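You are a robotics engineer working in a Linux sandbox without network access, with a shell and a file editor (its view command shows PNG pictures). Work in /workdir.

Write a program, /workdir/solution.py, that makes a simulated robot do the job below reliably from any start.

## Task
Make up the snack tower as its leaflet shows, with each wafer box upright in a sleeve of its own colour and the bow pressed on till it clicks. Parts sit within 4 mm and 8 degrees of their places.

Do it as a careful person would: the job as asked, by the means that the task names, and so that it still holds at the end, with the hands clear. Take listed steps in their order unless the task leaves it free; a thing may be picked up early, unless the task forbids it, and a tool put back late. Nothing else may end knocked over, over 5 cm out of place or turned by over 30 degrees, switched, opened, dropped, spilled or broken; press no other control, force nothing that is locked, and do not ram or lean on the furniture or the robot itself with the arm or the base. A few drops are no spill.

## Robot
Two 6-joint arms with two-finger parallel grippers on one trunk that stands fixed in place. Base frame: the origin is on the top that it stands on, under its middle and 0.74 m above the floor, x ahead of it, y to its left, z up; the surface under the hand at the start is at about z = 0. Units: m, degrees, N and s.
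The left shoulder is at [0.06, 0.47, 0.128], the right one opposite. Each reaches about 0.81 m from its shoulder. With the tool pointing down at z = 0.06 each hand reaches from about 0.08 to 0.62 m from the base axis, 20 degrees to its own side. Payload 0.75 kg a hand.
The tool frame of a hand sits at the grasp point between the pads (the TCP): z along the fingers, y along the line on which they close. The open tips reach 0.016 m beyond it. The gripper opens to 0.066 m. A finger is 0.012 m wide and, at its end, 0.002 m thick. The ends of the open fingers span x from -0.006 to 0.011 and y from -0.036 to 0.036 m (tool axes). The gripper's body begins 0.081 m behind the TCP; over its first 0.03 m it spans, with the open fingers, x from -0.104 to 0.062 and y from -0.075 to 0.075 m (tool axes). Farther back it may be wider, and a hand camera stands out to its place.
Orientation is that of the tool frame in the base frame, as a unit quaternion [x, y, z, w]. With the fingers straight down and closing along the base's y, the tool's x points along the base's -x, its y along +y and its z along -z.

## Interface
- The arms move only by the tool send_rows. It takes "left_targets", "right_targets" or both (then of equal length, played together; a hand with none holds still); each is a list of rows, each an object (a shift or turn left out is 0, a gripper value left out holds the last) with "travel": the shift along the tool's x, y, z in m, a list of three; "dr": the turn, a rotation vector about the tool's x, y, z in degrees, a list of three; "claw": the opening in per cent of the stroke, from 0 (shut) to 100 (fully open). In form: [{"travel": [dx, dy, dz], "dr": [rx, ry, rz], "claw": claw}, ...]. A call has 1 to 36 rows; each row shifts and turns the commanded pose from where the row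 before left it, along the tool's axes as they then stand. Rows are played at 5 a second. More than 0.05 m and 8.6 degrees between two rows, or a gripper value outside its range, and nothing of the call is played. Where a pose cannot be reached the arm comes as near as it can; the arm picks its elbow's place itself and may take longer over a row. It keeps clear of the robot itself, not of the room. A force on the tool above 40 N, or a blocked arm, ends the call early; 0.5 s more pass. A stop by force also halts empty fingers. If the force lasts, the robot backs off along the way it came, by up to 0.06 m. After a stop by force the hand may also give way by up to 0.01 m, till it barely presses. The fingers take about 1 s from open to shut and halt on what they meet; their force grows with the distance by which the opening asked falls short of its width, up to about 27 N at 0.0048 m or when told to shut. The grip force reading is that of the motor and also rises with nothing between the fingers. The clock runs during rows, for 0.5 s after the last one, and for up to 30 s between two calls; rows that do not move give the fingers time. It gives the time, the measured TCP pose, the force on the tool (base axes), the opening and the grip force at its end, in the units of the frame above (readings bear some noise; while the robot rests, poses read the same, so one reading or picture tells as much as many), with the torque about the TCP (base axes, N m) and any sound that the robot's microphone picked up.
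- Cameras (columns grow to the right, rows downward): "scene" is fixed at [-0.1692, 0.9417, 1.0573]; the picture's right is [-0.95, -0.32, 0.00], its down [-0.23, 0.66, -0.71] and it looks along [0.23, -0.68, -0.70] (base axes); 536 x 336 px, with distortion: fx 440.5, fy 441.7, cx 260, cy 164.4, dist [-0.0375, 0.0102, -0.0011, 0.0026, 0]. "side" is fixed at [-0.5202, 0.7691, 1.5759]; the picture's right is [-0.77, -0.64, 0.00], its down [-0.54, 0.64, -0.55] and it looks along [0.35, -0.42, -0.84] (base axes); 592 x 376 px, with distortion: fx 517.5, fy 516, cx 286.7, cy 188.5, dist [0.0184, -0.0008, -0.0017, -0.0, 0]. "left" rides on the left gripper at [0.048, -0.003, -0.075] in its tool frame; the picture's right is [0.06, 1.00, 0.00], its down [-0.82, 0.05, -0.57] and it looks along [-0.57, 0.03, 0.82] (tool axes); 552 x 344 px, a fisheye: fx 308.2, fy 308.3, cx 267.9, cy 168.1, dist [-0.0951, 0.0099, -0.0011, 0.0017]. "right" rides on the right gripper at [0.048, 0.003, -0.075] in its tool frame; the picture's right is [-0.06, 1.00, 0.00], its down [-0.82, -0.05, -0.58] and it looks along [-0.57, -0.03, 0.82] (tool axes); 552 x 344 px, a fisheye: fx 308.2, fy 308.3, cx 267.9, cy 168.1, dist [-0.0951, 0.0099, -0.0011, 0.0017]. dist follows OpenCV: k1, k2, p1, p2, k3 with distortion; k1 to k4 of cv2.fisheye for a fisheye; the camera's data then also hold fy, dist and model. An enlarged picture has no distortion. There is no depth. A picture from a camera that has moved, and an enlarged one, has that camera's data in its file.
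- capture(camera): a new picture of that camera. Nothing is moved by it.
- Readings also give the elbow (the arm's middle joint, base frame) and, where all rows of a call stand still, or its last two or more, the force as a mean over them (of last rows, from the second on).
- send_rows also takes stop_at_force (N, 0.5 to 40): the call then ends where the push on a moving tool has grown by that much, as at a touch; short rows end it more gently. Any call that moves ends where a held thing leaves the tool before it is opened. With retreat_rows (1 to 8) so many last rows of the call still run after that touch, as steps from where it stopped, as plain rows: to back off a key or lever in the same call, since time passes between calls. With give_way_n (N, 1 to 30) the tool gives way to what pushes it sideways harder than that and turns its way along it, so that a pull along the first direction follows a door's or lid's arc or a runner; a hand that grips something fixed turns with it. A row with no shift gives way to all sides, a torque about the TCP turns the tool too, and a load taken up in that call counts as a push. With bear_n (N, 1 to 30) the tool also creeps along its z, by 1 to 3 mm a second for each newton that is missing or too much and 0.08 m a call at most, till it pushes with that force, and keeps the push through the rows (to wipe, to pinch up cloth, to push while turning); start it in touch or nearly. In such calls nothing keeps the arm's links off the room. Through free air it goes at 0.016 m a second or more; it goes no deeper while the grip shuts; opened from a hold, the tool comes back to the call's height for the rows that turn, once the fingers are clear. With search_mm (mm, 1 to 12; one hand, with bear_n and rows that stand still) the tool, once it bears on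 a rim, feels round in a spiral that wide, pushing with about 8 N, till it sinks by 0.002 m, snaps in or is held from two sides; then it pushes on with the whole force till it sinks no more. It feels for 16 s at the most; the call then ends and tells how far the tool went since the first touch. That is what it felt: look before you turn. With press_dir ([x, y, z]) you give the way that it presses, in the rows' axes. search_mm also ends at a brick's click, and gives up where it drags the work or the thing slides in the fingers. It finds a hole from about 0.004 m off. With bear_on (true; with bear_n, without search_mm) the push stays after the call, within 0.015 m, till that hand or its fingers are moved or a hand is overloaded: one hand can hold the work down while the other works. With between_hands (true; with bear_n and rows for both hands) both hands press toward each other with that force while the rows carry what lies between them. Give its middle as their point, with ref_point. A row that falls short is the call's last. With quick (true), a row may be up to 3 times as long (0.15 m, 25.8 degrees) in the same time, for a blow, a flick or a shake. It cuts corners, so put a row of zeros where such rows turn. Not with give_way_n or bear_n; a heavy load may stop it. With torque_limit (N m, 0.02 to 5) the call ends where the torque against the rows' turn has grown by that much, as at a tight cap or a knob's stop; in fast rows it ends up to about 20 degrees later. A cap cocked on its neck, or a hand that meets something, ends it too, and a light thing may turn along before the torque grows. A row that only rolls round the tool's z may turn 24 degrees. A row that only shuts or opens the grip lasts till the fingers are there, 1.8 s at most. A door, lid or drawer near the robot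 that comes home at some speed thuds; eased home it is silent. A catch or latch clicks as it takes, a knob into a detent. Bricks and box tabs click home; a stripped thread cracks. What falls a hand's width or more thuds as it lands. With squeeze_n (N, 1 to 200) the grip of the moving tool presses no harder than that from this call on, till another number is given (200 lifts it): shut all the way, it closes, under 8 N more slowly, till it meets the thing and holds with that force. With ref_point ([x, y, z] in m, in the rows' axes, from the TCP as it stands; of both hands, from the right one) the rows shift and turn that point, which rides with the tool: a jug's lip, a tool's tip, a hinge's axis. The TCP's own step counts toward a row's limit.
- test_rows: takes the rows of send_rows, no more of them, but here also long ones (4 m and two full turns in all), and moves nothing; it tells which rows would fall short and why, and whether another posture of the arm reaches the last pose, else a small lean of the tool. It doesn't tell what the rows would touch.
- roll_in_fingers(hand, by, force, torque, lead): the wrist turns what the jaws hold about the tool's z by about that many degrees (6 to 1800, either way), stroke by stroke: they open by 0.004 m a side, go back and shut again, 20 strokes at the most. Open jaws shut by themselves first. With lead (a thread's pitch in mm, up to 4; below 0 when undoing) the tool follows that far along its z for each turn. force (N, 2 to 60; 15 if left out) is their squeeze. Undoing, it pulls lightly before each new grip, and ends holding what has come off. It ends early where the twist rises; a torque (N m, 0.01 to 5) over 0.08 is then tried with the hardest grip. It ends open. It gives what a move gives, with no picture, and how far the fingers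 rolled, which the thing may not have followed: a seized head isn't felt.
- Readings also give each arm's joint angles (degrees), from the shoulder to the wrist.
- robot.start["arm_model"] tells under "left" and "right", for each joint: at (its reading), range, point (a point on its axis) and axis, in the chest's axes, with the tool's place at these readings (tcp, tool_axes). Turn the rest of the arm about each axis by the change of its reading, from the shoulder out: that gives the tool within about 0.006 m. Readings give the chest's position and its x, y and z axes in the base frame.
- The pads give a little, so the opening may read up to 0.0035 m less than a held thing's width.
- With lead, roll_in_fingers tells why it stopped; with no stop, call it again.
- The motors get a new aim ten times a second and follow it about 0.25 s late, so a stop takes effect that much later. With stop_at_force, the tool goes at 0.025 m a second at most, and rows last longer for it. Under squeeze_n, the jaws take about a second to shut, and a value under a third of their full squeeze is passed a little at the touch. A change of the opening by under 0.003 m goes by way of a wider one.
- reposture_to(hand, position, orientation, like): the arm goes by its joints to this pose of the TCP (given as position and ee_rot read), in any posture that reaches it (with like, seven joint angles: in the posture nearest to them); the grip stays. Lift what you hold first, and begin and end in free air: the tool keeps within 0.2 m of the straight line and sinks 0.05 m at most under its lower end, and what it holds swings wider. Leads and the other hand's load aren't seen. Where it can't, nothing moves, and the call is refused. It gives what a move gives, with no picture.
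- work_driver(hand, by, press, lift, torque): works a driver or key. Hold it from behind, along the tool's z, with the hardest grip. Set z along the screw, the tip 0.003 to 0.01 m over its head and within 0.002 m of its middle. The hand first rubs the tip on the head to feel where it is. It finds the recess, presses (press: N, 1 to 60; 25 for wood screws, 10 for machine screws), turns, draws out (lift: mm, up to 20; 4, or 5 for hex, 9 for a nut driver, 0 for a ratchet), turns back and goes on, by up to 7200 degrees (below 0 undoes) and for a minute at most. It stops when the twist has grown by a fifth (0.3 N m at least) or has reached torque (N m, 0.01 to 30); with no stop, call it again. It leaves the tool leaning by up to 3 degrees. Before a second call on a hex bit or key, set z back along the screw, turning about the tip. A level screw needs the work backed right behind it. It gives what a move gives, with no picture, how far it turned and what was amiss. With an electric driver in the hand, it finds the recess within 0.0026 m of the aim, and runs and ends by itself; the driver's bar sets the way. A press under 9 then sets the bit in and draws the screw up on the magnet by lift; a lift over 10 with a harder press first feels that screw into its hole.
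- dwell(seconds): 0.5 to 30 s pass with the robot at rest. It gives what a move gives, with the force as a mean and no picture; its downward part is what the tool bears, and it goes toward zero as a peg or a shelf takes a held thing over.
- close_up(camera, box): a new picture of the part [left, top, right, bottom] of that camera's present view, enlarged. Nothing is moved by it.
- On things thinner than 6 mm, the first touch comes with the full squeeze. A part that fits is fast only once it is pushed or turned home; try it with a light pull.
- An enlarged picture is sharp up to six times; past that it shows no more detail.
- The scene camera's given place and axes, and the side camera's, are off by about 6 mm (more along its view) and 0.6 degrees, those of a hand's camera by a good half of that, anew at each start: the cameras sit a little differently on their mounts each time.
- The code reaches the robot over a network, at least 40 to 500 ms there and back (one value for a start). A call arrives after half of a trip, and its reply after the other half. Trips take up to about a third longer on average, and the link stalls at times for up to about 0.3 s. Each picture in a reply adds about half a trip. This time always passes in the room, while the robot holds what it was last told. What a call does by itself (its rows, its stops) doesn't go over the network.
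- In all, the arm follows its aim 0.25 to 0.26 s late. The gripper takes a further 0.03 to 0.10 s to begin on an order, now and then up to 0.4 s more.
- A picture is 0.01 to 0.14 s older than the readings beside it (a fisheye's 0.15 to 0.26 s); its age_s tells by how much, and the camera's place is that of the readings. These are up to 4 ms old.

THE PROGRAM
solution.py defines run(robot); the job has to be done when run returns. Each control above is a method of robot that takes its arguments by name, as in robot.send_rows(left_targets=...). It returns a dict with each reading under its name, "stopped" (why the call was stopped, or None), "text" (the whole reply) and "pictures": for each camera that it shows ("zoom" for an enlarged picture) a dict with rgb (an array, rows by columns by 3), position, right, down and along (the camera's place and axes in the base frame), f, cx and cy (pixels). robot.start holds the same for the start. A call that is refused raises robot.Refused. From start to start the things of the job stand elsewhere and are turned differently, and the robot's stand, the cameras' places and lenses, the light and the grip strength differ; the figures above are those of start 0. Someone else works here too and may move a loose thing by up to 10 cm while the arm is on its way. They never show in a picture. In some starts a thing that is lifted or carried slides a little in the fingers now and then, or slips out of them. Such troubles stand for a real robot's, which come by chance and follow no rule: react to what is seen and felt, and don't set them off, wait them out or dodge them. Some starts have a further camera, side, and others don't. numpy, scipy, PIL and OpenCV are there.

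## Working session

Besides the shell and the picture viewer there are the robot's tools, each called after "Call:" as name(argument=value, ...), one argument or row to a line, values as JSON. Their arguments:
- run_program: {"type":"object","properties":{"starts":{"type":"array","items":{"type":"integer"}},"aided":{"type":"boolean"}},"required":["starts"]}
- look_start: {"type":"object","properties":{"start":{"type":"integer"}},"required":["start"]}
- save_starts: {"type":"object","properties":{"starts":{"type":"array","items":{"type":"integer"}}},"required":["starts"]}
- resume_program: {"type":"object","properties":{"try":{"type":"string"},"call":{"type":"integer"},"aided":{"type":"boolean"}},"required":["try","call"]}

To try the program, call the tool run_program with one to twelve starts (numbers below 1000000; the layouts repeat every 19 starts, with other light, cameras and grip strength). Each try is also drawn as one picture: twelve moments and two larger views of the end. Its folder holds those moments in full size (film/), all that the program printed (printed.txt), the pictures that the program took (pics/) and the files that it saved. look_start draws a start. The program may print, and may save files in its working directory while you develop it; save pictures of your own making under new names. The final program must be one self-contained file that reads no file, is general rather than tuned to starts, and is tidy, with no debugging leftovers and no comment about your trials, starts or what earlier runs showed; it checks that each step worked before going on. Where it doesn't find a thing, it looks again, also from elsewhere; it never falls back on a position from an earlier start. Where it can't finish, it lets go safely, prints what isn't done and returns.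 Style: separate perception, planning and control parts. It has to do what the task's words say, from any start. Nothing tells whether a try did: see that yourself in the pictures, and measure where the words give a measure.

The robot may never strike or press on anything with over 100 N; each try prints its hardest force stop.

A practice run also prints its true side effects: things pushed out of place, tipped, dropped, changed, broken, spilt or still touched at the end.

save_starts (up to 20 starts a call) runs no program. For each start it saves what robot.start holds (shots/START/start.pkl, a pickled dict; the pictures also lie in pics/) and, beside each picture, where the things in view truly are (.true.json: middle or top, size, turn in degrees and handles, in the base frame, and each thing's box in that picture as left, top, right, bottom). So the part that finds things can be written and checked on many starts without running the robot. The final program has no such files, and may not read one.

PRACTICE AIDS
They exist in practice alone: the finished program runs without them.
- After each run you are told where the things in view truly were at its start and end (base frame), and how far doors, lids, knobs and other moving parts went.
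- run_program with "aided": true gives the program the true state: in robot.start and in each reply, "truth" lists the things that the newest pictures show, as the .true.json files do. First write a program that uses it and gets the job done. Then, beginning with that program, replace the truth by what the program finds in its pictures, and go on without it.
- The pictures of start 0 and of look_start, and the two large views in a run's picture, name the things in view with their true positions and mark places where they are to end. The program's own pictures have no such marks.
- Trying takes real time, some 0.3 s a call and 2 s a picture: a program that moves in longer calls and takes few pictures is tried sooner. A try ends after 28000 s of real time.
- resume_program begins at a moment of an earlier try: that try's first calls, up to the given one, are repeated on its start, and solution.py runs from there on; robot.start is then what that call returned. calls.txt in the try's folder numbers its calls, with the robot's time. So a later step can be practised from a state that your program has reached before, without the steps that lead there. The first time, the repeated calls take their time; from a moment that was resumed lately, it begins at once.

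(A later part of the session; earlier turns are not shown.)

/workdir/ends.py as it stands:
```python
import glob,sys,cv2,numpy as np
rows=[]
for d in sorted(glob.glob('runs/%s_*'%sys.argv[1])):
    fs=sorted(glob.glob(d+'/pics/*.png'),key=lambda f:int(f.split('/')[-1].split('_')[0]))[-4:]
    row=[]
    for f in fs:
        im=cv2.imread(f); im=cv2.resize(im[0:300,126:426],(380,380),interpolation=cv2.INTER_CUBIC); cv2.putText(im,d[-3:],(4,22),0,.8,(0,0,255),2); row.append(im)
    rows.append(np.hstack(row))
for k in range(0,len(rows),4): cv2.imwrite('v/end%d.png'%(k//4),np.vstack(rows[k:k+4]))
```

View /workdir/v/end0.png

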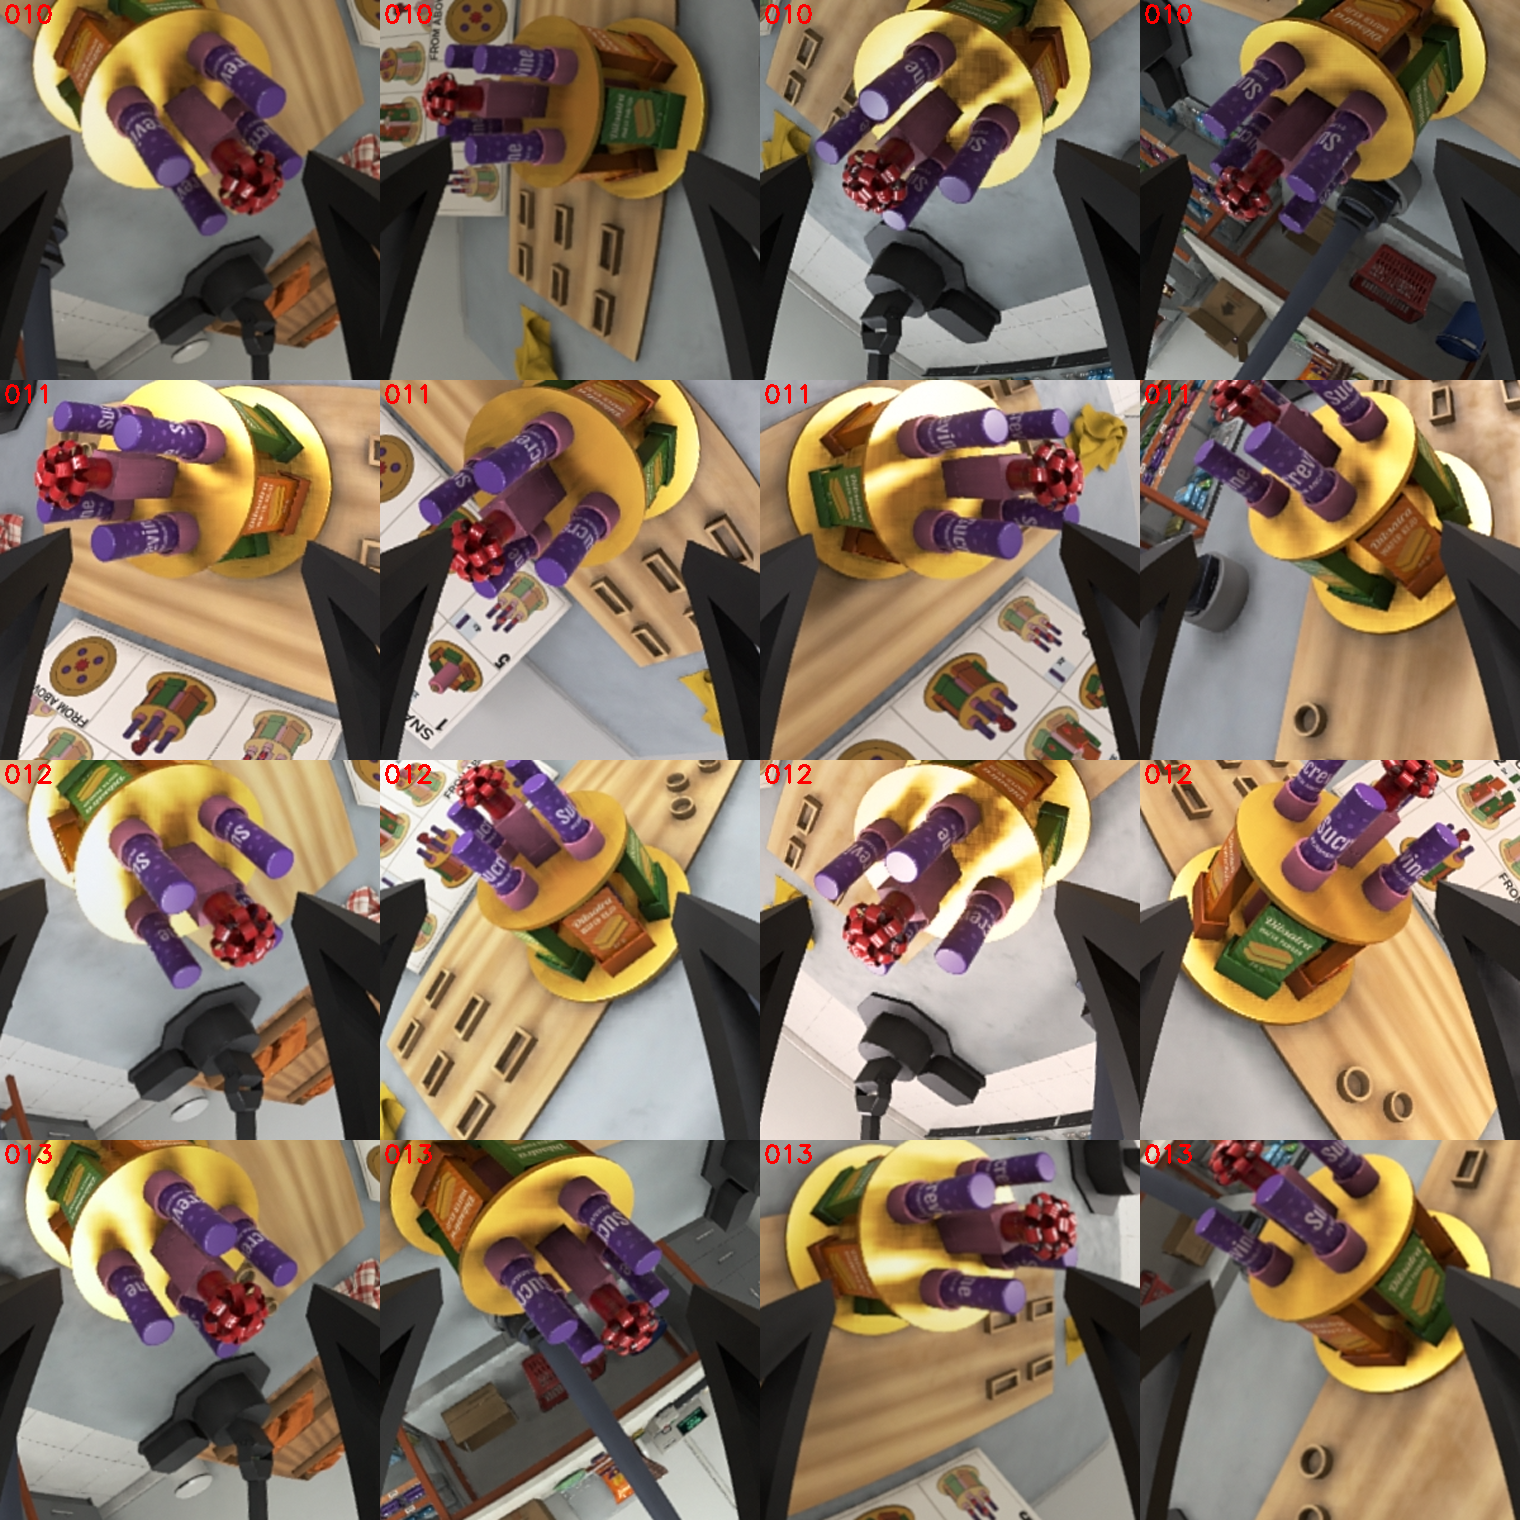

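View /workdir/v/end1.png

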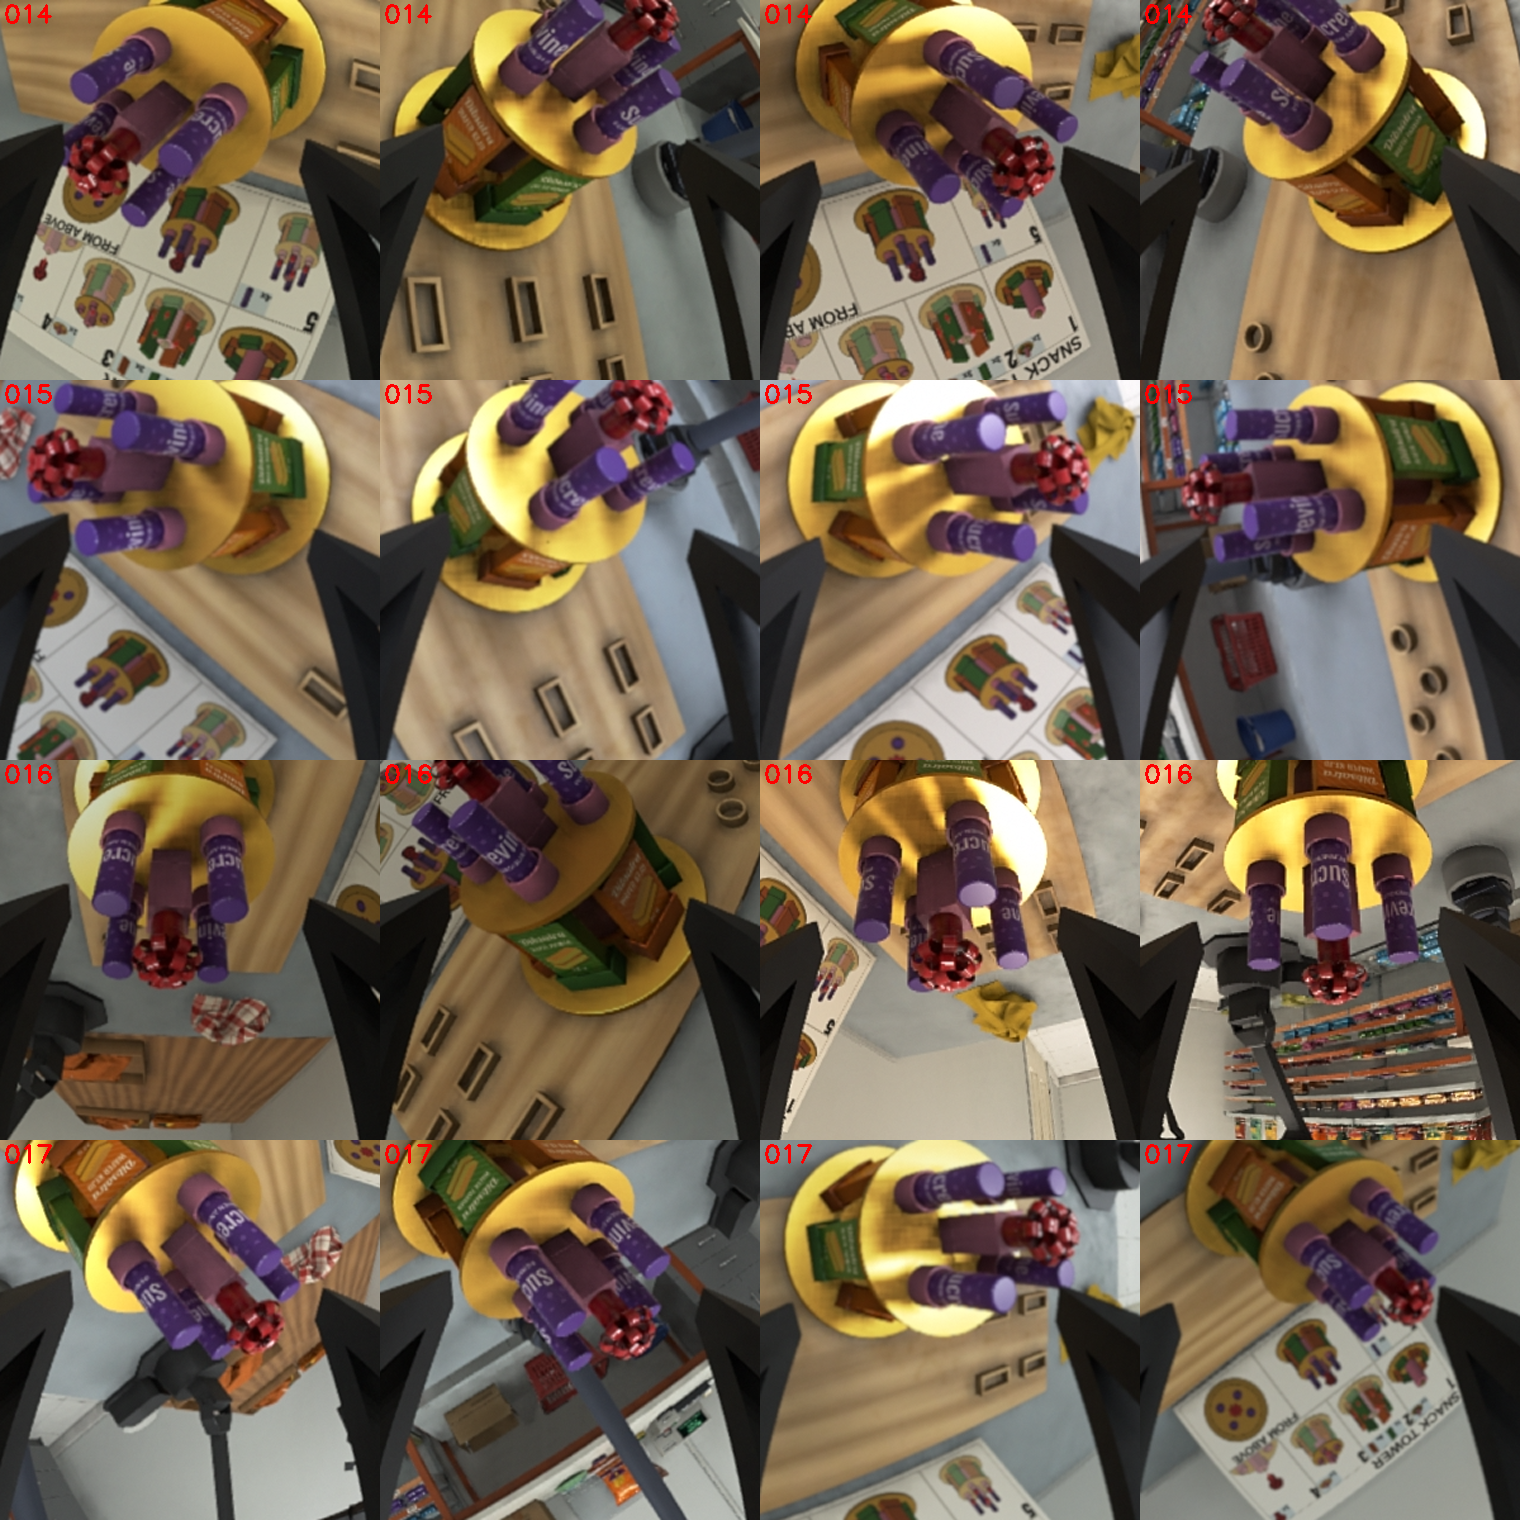

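View /workdir/v/end2.png

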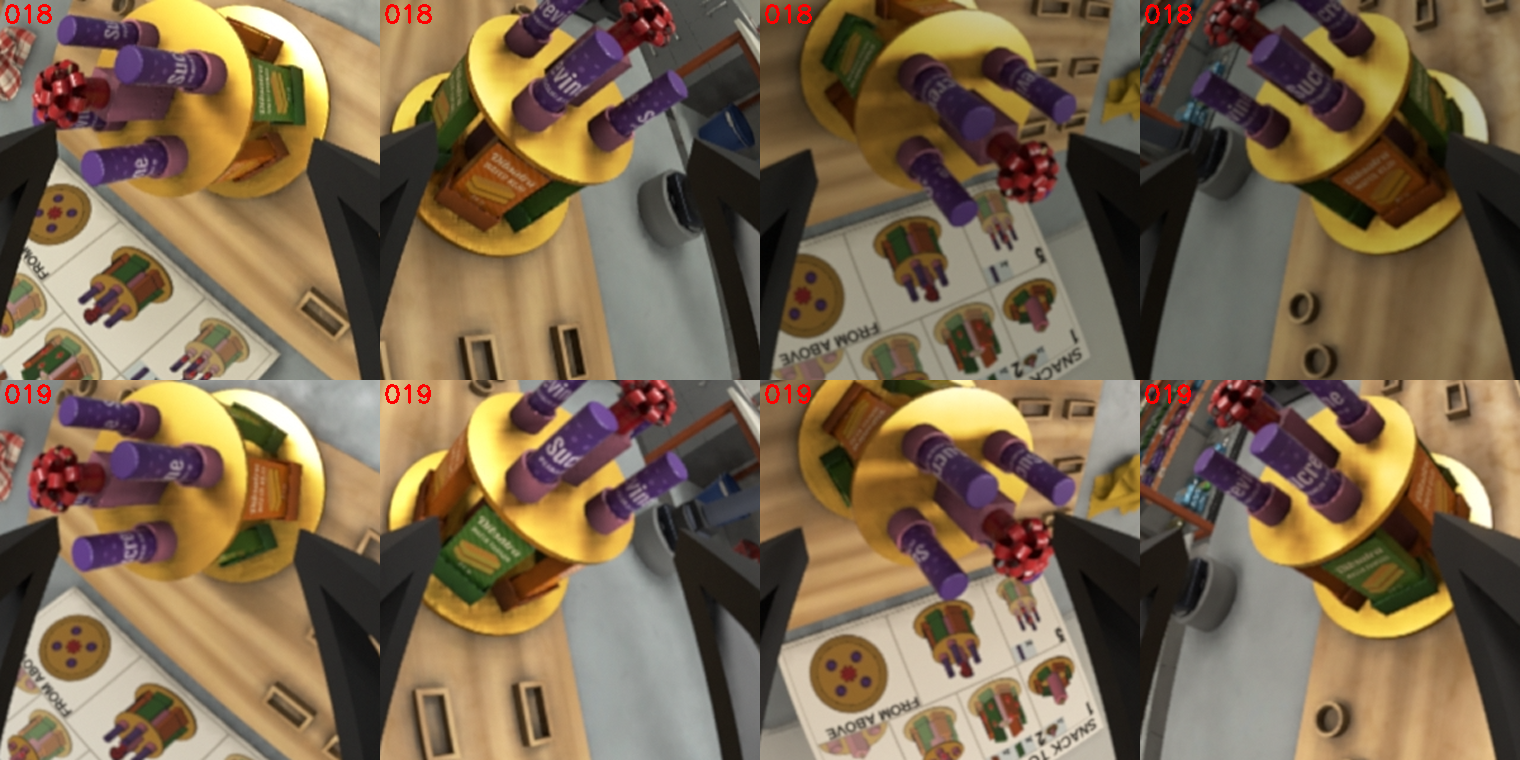

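Call:
run_program(
  starts=[600020,600021,600022,600023,600024,600025,600026,600027,600028,600033],
)

```text
start 600020: the program ran to its end; ended at 1429 s after 847 calls; force stops 0; side effects: none; picture: runs/045_start600020/film.png
truly, at the start (base frame, m): tower base middle [0.224, 0.015, 0.073], turned -90.0 degrees; wafer box middle [0.229, 0.36, 0.048], turned 92.0 degrees; wafer box middle [0.48, 0.32, 0.008], turned -73.0 degrees; wafer box middle [0.309, 0.289, 0.057], turned -45.0 degrees; wafer box middle [0.396, 0.141, 0.057], turned -71.0 degrees; wafer box middle [0.02, 0.206, 0.022], turned 179.0 degrees; wafer box middle [0.055, 0.273, 0.048], turned -165.0 degrees; upper tier middle [0.342, -0.262, 0.046], turned 90.0 degrees; sweet tube middle [0.104, -0.329, 0.038], turned 106.0 degrees; sweet tube middle [0.005, -0.2, 0.038], turned 41.0 degrees; sweet tube middle [0.175, -0.359, 0.038], turned 157.0 degrees; sweet tube middle [0.082, -0.2, 0.038], turned -149.0 degrees; ribbon bow middle [0.376, 0.02, 0.033], turned -171.0 degrees; tower leaflet middle [0.529, 0.015, 0.133], turned -90.0 degrees; tower kit board middle [0.259, 0.015, 0.011], turned -90.0 degrees; yellow duster middle [0.315, 0.485, 0.014]
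truly, at the end (base frame, m): tower base middle [0.224, 0.012, 0.073], turned -90.0 degrees; wafer box middle [0.256, 0.068, 0.065], turned 150.0 degrees; wafer box middle [0.193, 0.068, 0.065], turned 30.0 degrees; wafer box middle [0.16, 0.012, 0.065], turned 90.0 degrees; wafer box middle [0.288, 0.011, 0.065], turned -90.0 degrees; wafer box middle [0.256, -0.044, 0.065], turned -150.0 degrees; wafer box middle [0.192, -0.044, 0.065], turned 150.0 degrees; upper tier middle [0.225, 0.013, 0.156], turned -90.0 degrees; sweet tube middle [0.258, 0.047, 0.162], turned -162.0 degrees; sweet tube middle [0.258, -0.021, 0.162], turned -49.0 degrees; sweet tube middle [0.191, 0.046, 0.162], turned -6.0 degrees; sweet tube middle [0.191, -0.02, 0.162], turned 162.0 degrees; ribbon bow middle [0.225, 0.013, 0.205], turned -111.0 degrees; yellow duster middle [0.315, 0.485, 0.014]; red dishcloth middle [0.348, -0.464, 0.019]
Trying again: the right arm stopped: stopped in row 8 (right hand): the held thing left the tool; the commanded pose is now the measured one.
The tower is made up.

start 600021: the program ran to its end; ended at 1416 s after 1047 calls; force stops 0; side effects: none; picture: runs/045_start600021/film.png
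truly, at the start (base frame, m): tower base middle [0.274, -0.035, 0.073], turned -90.0 degrees; wafer box middle [0.087, 0.205, 0.022], turned 7.0 degrees; wafer box middle [0.075, 0.255, 0.008], turned -89.0 degrees; wafer box middle [0.538, 0.292, 0.008], turned -83.0 degrees; wafer box middle [0.421, -0.019, 0.057], turned -100.0 degrees; wafer box middle [0.422, 0.356, 0.01], turned 165.0 degrees; wafer box middle [0.071, 0.105, 0.008], turned 107.0 degrees; upper tier middle [0.392, -0.343, 0.046], turned 92.0 degrees; sweet tube middle [0.278, 0.104, 0.047], turned -162.0 degrees; sweet tube middle [0.069, -0.165, 0.038], turned -60.0 degrees; sweet tube middle [0.425, -0.069, 0.047], turned -120.0 degrees; sweet tube middle [0.114, -0.317, 0.038], turned 38.0 degrees; ribbon bow middle [0.373, 0.15, 0.033], turned -154.0 degrees; tower kit board middle [0.309, -0.035, 0.011], turned -90.0 degrees; tower leaflet middle [0.579, -0.004, 0.133], turned -90.0 degrees; yellow duster middle [0.365, 0.435, 0.013]
truly, at the end (base frame, m): tower base middle [0.274, -0.038, 0.073], turned -90.0 degrees; wafer box middle [0.211, -0.037, 0.065], turned 90.0 degrees; wafer box middle [0.339, -0.038, 0.065], turned 89.0 degrees; wafer box middle [0.306, 0.017, 0.065], turned -30.0 degrees; wafer box middle [0.243, 0.018, 0.065], turned -150.0 degrees; wafer box middle [0.306, -0.094, 0.065], turned -150.0 degrees; wafer box middle [0.242, -0.094, 0.065], turned -30.0 degrees; upper tier middle [0.274, -0.038, 0.156], turned -92.0 degrees; sweet tube middle [0.242, -0.004, 0.162], turned -165.0 degrees; sweet tube middle [0.306, -0.072, 0.162], turned -164.0 degrees; sweet tube middle [0.24, -0.07, 0.162], turned -128.0 degrees; sweet tube middle [0.308, -0.006, 0.162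], turned -125.0 degrees; ribbon bow middle [0.274, -0.038, 0.205], turned -37.0 degrees; yellow duster middle [0.365, 0.435, 0.013]; red dishcloth middle [0.398, -0.514, 0.019]
Trying again: the left arm stopped: stopped in row 9 (left hand): the held thing left the tool; the commanded pose is now the measured one.
Trying again: the orange box slid in the fingers.
The tower is made up.

start 600022: the program ran to its end; ended at 951 s after 769 calls; force stops 0; side effects: none; picture: runs/045_start600022/film.png
truly, at the start (base frame, m): tower base middle [0.353, -0.012, 0.073], turned -85.0 degrees; wafer box middle [0.339, 0.401, 0.009], turned -177.0 degrees; wafer box middle [0.402, 0.274, 0.057], turned -47.0 degrees; wafer box middle [0.491, 0.233, 0.057], turned -128.0 degrees; wafer box middle [0.397, 0.13, 0.057], turned -102.0 degrees; wafer box middle [0.328, 0.194, 0.057], turned -94.0 degrees; wafer box middle [0.137, 0.278, 0.048], turned -104.0 degrees; upper tier middle [0.414, -0.21, 0.046], turned -90.0 degrees; sweet tube middle [0.154, -0.251, 0.038], turned 114.0 degrees; sweet tube middle [0.201, -0.327, 0.038], turned 89.0 degrees; sweet tube middle [0.37, -0.328, 0.038], turned -144.0 degrees; sweet tube middle [0.226, -0.217, 0.047], turned -34.0 degrees; ribbon bow middle [0.591, 0.326, 0.024], turned 50.0 degrees; tower kit board middle [0.359, 0.015, 0.011], turned -90.0 degrees; tower leaflet middle [0.631, 0.001, 0.133], turned -92.0 degrees; yellow duster middle [0.415, 0.485, 0.013]
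truly, at the end (base frame, m): tower base middle [0.352, -0.014, 0.073], turned -86.0 degrees; wafer box middle [0.388, -0.067, 0.065], turned -146.0 degrees; wafer box middle [0.417, -0.01, 0.065], turned 94.0 degrees; wafer box middle [0.289, -0.018, 0.065], turned -86.0 degrees; wafer box middle [0.324, -0.071, 0.065], turned -26.0 degrees; wafer box middle [0.38, 0.043, 0.065], turned 154.0 degrees; wafer box middle [0.316, 0.039, 0.065], turned 34.0 degrees; upper tier middle [0.352, -0.014, 0.156], turned -176.0 degrees; sweet tube middle [0.317, 0.017, 0.162], turned 46.0 degrees; sweet tube middle [0.383, 0.021, 0.162], turned -34.0 degrees; sweet tube middle [0.387, -0.045, 0.162], turned -68.0 degrees; sweet tube middle [0.321, -0.049, 0.162], turned -35.0 degrees; ribbon bow middle [0.352, -0.014, 0.205], turned 9.0 degrees; yellow duster middle [0.414, 0.485, 0.013]; red dishcloth middle [0.448, -0.464, 0.019]; orange t-shirt middle [0.12, -0.746, 0.026]
Trying again: the bow slid in the fingers.
The tower is made up.

start 600023: the program ran to its end; ended at 1066 s after 778 calls; force stops 0; side effects: none; picture: runs/045_start600023/film.png
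truly, at the start (base frame, m): tower base middle [0.274, -0.035, 0.073], turned -90.0 degrees; wafer box middle [0.411, 0.047, 0.057], turned -174.0 degrees; wafer box middle [0.122, 0.21, 0.013], turned 151.0 degrees; wafer box middle [0.048, 0.243, 0.008], turned -47.0 degrees; wafer box middle [0.179, 0.145, 0.057], turned 29.0 degrees; wafer box middle [0.515, 0.239, 0.048], turned 57.0 degrees; wafer box middle [0.393, 0.102, 0.057], turned 53.0 degrees; upper tier middle [0.364, -0.26, 0.046], turned -90.0 degrees; sweet tube middle [0.228, 0.098, 0.047], turned 103.0 degrees; sweet tube middle [0.192, -0.408, 0.011], turned -1.0 degrees; sweet tube middle [0.438, -0.128, 0.047], turned -126.0 degrees; sweet tube middle [0.115, -0.144, 0.038], turned -126.0 degrees; ribbon bow middle [0.422, -0.052, 0.033], turned -2.0 degrees; tower kit board middle [0.309, -0.035, 0.011], turned -90.0 degrees; tower leaflet middle [0.579, -0.029, 0.133], turned -92.0 degrees; yellow duster middle [0.364, 0.435, 0.014]
truly, at the end (base frame, m): tower base middle [0.273, -0.038, 0.073], turned -90.0 degrees; wafer box middle [0.209, -0.038, 0.065], turned 90.0 degrees; wafer box middle [0.241, -0.095, 0.065], turned -30.0 degrees; wafer box middle [0.305, -0.093, 0.065], turned 30.0 degrees; wafer box middle [0.242, 0.018, 0.065], turned 30.0 degrees; wafer box middle [0.306, 0.017, 0.065], turned 150.0 degrees; wafer box middle [0.338, -0.039, 0.065], turned -90.0 degrees; upper tier middle [0.273, -0.039, 0.156], turned -179.0 degrees; sweet tube middle [0.24, -0.006, 0.162], turned 127.0 degrees; sweet tube middle [0.306, -0.005, 0.162], turned -133.0 degrees; sweet tube middle [0.307, -0.071, 0.162], turned 18.0 degrees; sweet tube middle [0.24, -0.072, 0.162], turned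 -157.0 degrees; ribbon bow middle [0.273, -0.039, 0.205], turned -105.0 degrees; yellow duster middle [0.364, 0.435, 0.014]; red dishcloth middle [0.398, -0.514, 0.018]
The tower is made up.

start 600024: the program ran to its end; ended at 893 s after 635 calls; force stops 0; side effects: none; picture: runs/045_start600024/film.png
truly, at the start (base frame, m): tower base middle [0.188, -0.007, 0.073], turned -103.0 degrees; wafer box middle [0.257, 0.269, 0.057], turned -155.0 degrees; wafer box middle [0.351, -0.008, 0.057], turned 99.0 degrees; wafer box middle [0.162, 0.157, 0.057], turned 80.0 degrees; wafer box middle [0.338, 0.22, 0.057], turned 58.0 degrees; wafer box middle [0.396, -0.117, 0.057], turned -154.0 degrees; wafer box middle [0.446, 0.175, 0.057], turned 79.0 degrees; upper tier middle [0.364, -0.26, 0.046], turned -90.0 degrees; sweet tube middle [0.078, -0.18, 0.038], turned 117.0 degrees; sweet tube middle [0.076, -0.269, 0.038], turned -66.0 degrees; sweet tube middle [0.415, -0.066, 0.047], turned -68.0 degrees; sweet tube middle [0.118, -0.359, 0.038], turned -166.0 degrees; ribbon bow middle [0.267, 0.155, 0.033], turned 12.0 degrees; tower kit board middle [0.309, -0.035, 0.011], turned -90.0 degrees; tower leaflet middle [0.579, -0.026, 0.133], turned -91.0 degrees; yellow duster middle [0.364, 0.435, 0.014]
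truly, at the end (base frame, m): tower base middle [0.188, -0.007, 0.073], turned -103.0 degrees; wafer box middle [0.231, 0.04, 0.065], turned -43.0 degrees; wafer box middle [0.25, -0.022, 0.065], turned -102.0 degrees; wafer box middle [0.126, 0.007, 0.065], turned -103.0 degrees; wafer box middle [0.169, 0.054, 0.065], turned 17.0 degrees; wafer box middle [0.207, -0.068, 0.065], turned -163.0 degrees; wafer box middle [0.145, -0.054, 0.065], turned -42.0 degrees; upper tier middle [0.188, -0.008, 0.156], turned 77.0 degrees; sweet tube middle [0.148, -0.032, 0.162], turned -83.0 degrees; sweet tube middle [0.213, -0.048, 0.162], turned 141.0 degrees; sweet tube middle [0.163, 0.033, 0.162], turned 11.0 degrees; sweet tube middle [0.228, 0.016, 0.162], turned -34.0 degrees; ribbon bow middle [0.188, -0.008, 0.205], turned -17.0 degrees; yellow duster middle [0.364, 0.435, 0.014]; red dishcloth middle [0.398, -0.514, 0.019]
Trying again: the fingers were held up above the tube.
The tower is made up.

start 600025: the program ran to its end; ended at 1097 s after 707 calls; force stops 0; side effects: none; picture: runs/045_start600025/film.png
truly, at the start (base frame, m): tower base middle [0.253, 0.018, 0.073], turned 4.0 degrees; wafer box middle [0.242, 0.243, 0.057], turned -149.0 degrees; wafer box middle [0.285, 0.326, 0.057], turned 94.0 degrees; wafer box middle [0.302, 0.153, 0.057], turned 157.0 degrees; wafer box middle [0.22, 0.301, 0.057], turned 69.0 degrees; wafer box middle [0.11, 0.196, 0.057], turned -130.0 degrees; wafer box middle [0.042, 0.285, 0.008], turned 103.0 degrees; upper tier middle [0.32, -0.194, 0.046], turned -177.0 degrees; sweet tube middle [0.182, -0.243, 0.047], turned 59.0 degrees; sweet tube middle [0.139, -0.327, 0.038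], turned 130.0 degrees; sweet tube middle [-0.003, -0.115, 0.038], turned 8.0 degrees; sweet tube middle [0.177, -0.395, 0.038], turned 42.0 degrees; ribbon bow middle [0.422, 0.298, 0.024], turned 166.0 degrees; tower leaflet middle [0.529, 0.015, 0.133], turned -90.0 degrees; tower kit board middle [0.259, 0.015, 0.011], turned -90.0 degrees; yellow duster middle [0.315, 0.485, 0.014]
truly, at the end (base frame, m): tower base middle [0.253, 0.017, 0.073], turned 4.0 degrees; wafer box middle [0.306, 0.052, 0.065], turned -56.0 degrees; wafer box middle [0.201, -0.019, 0.065], turned -56.0 degrees; wafer box middle [0.195, 0.045, 0.065], turned 64.0 degrees; wafer box middle [0.248, 0.082, 0.065], turned -176.0 degrees; wafer box middle [0.258, -0.047, 0.065], turned -176.0 degrees; wafer box middle [0.311, -0.011, 0.065], turned 64.0 degrees; upper tier middle [0.253, 0.018, 0.156], turned 4.0 degrees; sweet tube middle [0.223, -0.018, 0.162], turned 43.0 degrees; sweet tube middle [0.289, -0.012, 0.162], turned 67.0 degrees; sweet tube middle [0.285, 0.054, 0.162], turned -64.0 degrees; sweet tube middle [0.218, 0.048, 0.162], turned -67.0 degrees; ribbon bow middle [0.253, 0.018, 0.205], turned 111.0 degrees; yellow duster middle [0.315, 0.485, 0.014]; red dishcloth middle [0.348, -0.464, 0.019]
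The tower is made up.

start 600026: the program ran to its end; ended at 1015 s after 755 calls; force stops 0; side effects: none; picture: runs/045_start600026/film.png
truly, at the start (base frame, m): tower base middle [0.212, 0.002, 0.073], turned -169.0 degrees; wafer box middle [0.534, 0.306, 0.048], turned -108.0 degrees; wafer box middle [0.088, 0.327, 0.048], turned 105.0 degrees; wafer box middle [0.074, 0.139, 0.022], turned -89.0 degrees; wafer box middle [0.262, 0.254, 0.057], turned 142.0 degrees; wafer box middle [0.371, 0.11, 0.057], turned -164.0 degrees; wafer box middle [0.535, 0.239, 0.008], turned 85.0 degrees; upper tier middle [0.364, -0.26, 0.046], turned -90.0 degrees; sweet tube middle [0.168, -0.194, 0.047], turned -34.0 degrees; sweet tube middle [0.259, -0.186, 0.047], turned -156.0 degrees; sweet tube middle [0.452, -0.105, 0.047], turned -127.0 degrees; sweet tube middle [0.341, -0.374, 0.038], turned 104.0 degrees; ribbon bow middle [0.442, 0.114, 0.033], turned -91.0 degrees; tower kit board middle [0.309, -0.035, 0.011], turned -90.0 degrees; yellow duster middle [0.364, 0.435, 0.014]; tower leaflet middle [0.585, -0.039, 0.133], turned -90.0 degrees
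truly, at the end (base frame, m): tower base middle [0.212, 0.001, 0.073], turned -169.0 degrees; wafer box middle [0.273, -0.02, 0.065], turned 71.0 degrees; wafer box middle [0.152, 0.022, 0.065], turned 71.0 degrees; wafer box middle [0.2, 0.063, 0.065], turned 11.0 degrees; wafer box middle [0.261, 0.042, 0.065], turned 131.0 degrees; wafer box middle [0.164, -0.041, 0.065], turned 131.0 degrees; wafer box middle [0.225, -0.062, 0.065], turned -169.0 degrees; upper tier middle [0.213, 0.001, 0.156], turned 101.0 degrees; sweet tube middle [0.174, 0.027, 0.162], turned 46.0 degrees; sweet tube middle [0.24, 0.04, 0.162], turned -162.0 degrees; sweet tube middle [0.186, -0.038, 0.162], turned -115.0 degrees; sweet tube middle [0.252, -0.025, 0.162], turned -69.0 degrees; ribbon bow middle [0.213, 0.001, 0.205], turned -126.0 degrees; yellow duster middle [0.364, 0.435, 0.014]; red dishcloth middle [0.398, -0.514, 0.019]
The tower is made up.

start 600027: the program ran to its end; ended at 1108 s after 749 calls; force stops 0; side effects: none; picture: runs/045_start600027/film.png
truly, at the start (base frame, m): tower base middle [0.274, -0.035, 0.073], turned -90.0 degrees; wafer box middle [0.175, 0.141, 0.057], turned 107.0 degrees; wafer box middle [0.315, 0.361, 0.015], turned 162.0 degrees; wafer box middle [0.449, 0.276, 0.057], turned -48.0 degrees; wafer box middle [0.232, 0.358, 0.048], turned -48.0 degrees; wafer box middle [0.264, 0.216, 0.057], turned 61.0 degrees; wafer box middle [0.162, 0.26, 0.057], turned -35.0 degrees; upper tier middle [0.364, -0.26, 0.046], turned -90.0 degrees; sweet tube middle [0.114, -0.32, 0.011], turned 90.0 degrees; sweet tube middle [0.425, -0.118, 0.047], turned 159.0 degrees; sweet tube middle [0.243, -0.273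, 0.047], turned 38.0 degrees; sweet tube middle [0.204, -0.379, 0.038], turned 95.0 degrees; ribbon bow middle [0.248, 0.146, 0.033], turned 155.0 degrees; tower kit board middle [0.309, -0.035, 0.011], turned -90.0 degrees; tower leaflet middle [0.579, -0.051, 0.133], turned -88.0 degrees; yellow duster middle [0.365, 0.435, 0.013]
truly, at the end (base frame, m): tower base middle [0.273, -0.039, 0.073], turned -90.0 degrees; wafer box middle [0.21, -0.04, 0.065], turned 90.0 degrees; wafer box middle [0.242, -0.095, 0.065], turned -30.0 degrees; wafer box middle [0.305, -0.094, 0.065], turned -150.0 degrees; wafer box middle [0.242, 0.016, 0.065], turned -150.0 degrees; wafer box middle [0.305, 0.016, 0.065], turned 150.0 degrees; wafer box middle [0.338, -0.039, 0.065], turned 91.0 degrees; upper tier middle [0.273, -0.039, 0.156], turned 89.0 degrees; sweet tube middle [0.307, -0.006, 0.162], turned 56.0 degrees; sweet tube middle [0.239, -0.072, 0.162], turned 159.0 degrees; sweet tube middle [0.305, -0.073, 0.162], turned 163.0 degrees; sweet tube middle [0.241, -0.006, 0.162], turned -167.0 degrees; ribbon bow middle [0.273, -0.039, 0.205], turned -100.0 degrees; yellow duster middle [0.365, 0.435, 0.013]; red dishcloth middle [0.398, -0.514, 0.019]
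The tower is made up.

start 600028: the program ran to its end; ended at 1283 s after 827 calls; force stops 0; side effects: none; picture: runs/045_start600028/film.png
truly, at the start (base frame, m): tower base middle [0.324, 0.015, 0.073], turned -90.0 degrees; wafer box middle [0.189, 0.419, 0.008], turned 24.0 degrees; wafer box middle [0.332, 0.315, 0.057], turned 61.0 degrees; wafer box middle [0.123, 0.163, 0.048], turned 108.0 degrees; wafer box middle [0.226, 0.269, 0.057], turned -70.0 degrees; wafer box middle [0.146, 0.267, 0.048], turned -94.0 degrees; wafer box middle [0.492, 0.211, 0.057], turned 72.0 degrees; upper tier middle [0.388, -0.298, 0.046], turned -89.0 degrees; sweet tube middle [0.461, -0.057, 0.047], turned -126.0 degrees; sweet tube middle [0.161, -0.014, 0.038], turned -178.0 degrees; sweet tube middle [0.229, -0.193, 0.047], turned -15.0 degrees; sweet tube middle [0.149, -0.197, 0.038], turned -99.0 degrees; ribbon bow middle [0.405, -0.133, 0.033], turned -81.0 degrees; tower kit board middle [0.359, 0.015, 0.011], turned -90.0 degrees; tower leaflet middle [0.624, 0.064, 0.133], turned -89.0 degrees; yellow duster middle [0.415, 0.485, 0.014]
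truly, at the end (base frame, m): tower base middle [0.324, 0.015, 0.073], turned -90.0 degrees; wafer box middle [0.356, -0.041, 0.065], turned 30.0 degrees; wafer box middle [0.389, 0.014, 0.065], turned -90.0 degrees; wafer box middle [0.356, 0.07, 0.065], turned 150.0 degrees; wafer box middle [0.293, 0.071, 0.065], turned -150.0 degrees; wafer box middle [0.26, 0.015, 0.065], turned 90.0 degrees; wafer box middle [0.292, -0.042, 0.065], turned -30.0 degrees; upper tier middle [0.324, 0.015, 0.156], turned -1.0 degrees; sweet tube middle [0.358, 0.047, 0.162], turned -111.0 degrees; sweet tube middle [0.292, 0.049, 0.162], turned -145.0 degrees; sweet tube middle [0.29, -0.018, 0.162], turned -35.0 degrees; sweet tube middle [0.356, -0.019, 0.162], turned -60.0 degrees; ribbon bow middle [0.324, 0.015, 0.205], turned -68.0 degrees; yellow duster middle [0.415, 0.485, 0.014]; red dishcloth middle [0.448, -0.464, 0.019]; orange t-shirt middle [0.12, -0.746, 0.026]
Trying again: the orange box does not show where it was.
The tower is made up.

start 600033: the program ran to its end; ended at 1330 s after 911 calls; force stops 0; side effects: none; picture: runs/045_start600033/film.png
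truly, at the start (base frame, m): tower base middle [0.272, 0.006, 0.073], turned -121.0 degrees; wafer box middle [0.141, 0.369, 0.048], turned 9.0 degrees; wafer box middle [0.027, 0.179, 0.048], turned 25.0 degrees; wafer box middle [0.217, 0.175, 0.057], turned -14.0 degrees; wafer box middle [-0.055, 0.126, 0.048], turned -97.0 degrees; wafer box middle [0.206, 0.335, 0.048], turned 103.0 degrees; wafer box middle [0.373, 0.368, 0.01], turned 163.0 degrees; upper tier middle [0.337, -0.224, 0.046], turned 93.0 degrees; sweet tube middle [0.239, -0.425, 0.038], turned -63.0 degrees; sweet tube middle [0.17, -0.373, 0.038], turned -64.0 degrees; sweet tube middle [0.116, -0.259, 0.047], turned -70.0 degrees; sweet tube middle [0.032, -0.306, 0.038], turned 13.0 degrees; ribbon bow middle [0.512, 0.224, 0.024], turned 90.0 degrees; red dishcloth middle [0.348, -0.514, 0.019]; tower kit board middle [0.259, -0.035, 0.011], turned -90.0 degrees; tower leaflet middle [0.529, -0.035, 0.133], turned -90.0 degrees
truly, at the end (base frame, m): tower base middle [0.272, 0.005, 0.073], turned -121.0 degrees; wafer box middle [0.272, -0.06, 0.065], turned 179.0 degrees; wafer box middle [0.218, -0.027, 0.065], turned -61.0 degrees; wafer box middle [0.328, 0.036, 0.065], turned -61.0 degrees; wafer box middle [0.274, 0.069, 0.065], turned 180.0 degrees; wafer box middle [0.218, 0.037, 0.065], turned 60.0 degrees; wafer box middle [0.328, -0.029, 0.065], turned -121.0 degrees; upper tier middle [0.273, 0.005, 0.156], turned -120.0 degrees; sweet tube middle [0.228, -0.008, 0.162], turned 68.0 degrees; sweet tube middle [0.319, 0.017, 0.162], turned 58.0 degrees; sweet tube middle [0.285, -0.041, 0.162], turned 143.0 degrees; sweet tube middle [0.261, 0.051, 0.162], turned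 -101.0 degrees; ribbon bow middle [0.273, 0.005, 0.205], turned 45.0 degrees; yellow duster middle [0.319, 0.432, 0.013]; red dishcloth middle [0.348, -0.514, 0.019]
The tower is made up.
```

```bash
cd /workdir; export OMP_NUM_THREADS=1 OPENBLAS_NUM_THREADS=1; python3 ends.py 045; cmp solution.py solution_044.py && echo same; ls runs/045_start600033; head -5 runs/045_start600033/calls.txt | cut -c1-250; for d in runs/044_* runs/045_*; do echo $d $(grep -c -i -E "thud" $d/calls.txt) $(grep -c -i -E "snap|click" $d/calls.txt); done
```

```text
same
calls.txt
film
film.png
pics
printed.txt
solution.py
1 0.2 s test_rows
2 3.5 s send_rows
3 3.8 s test_rows
4 6.0 s send_rows
5 7.0 s reposture_to
runs/044_start600010 0 0
runs/044_start600011 0 0
runs/044_start600012 0 0
runs/044_start600013 0 0
runs/044_start600014 0 0
runs/044_start600015 0 0
runs/044_start600016 0 0
runs/044_start600017 0 0
runs/044_start600018 0 0
runs/044_start600019 0 0
runs/045_start600020 0 0
runs/045_start600021 0 0
runs/045_start600022 0 0
runs/045_start600023 0 0
runs/045_start600024 0 0
runs/045_start600025 0 0
runs/045_start600026 0 0
runs/045_start600027 0 0
runs/045_start600028 0 0
runs/045_start600033 0 0
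```

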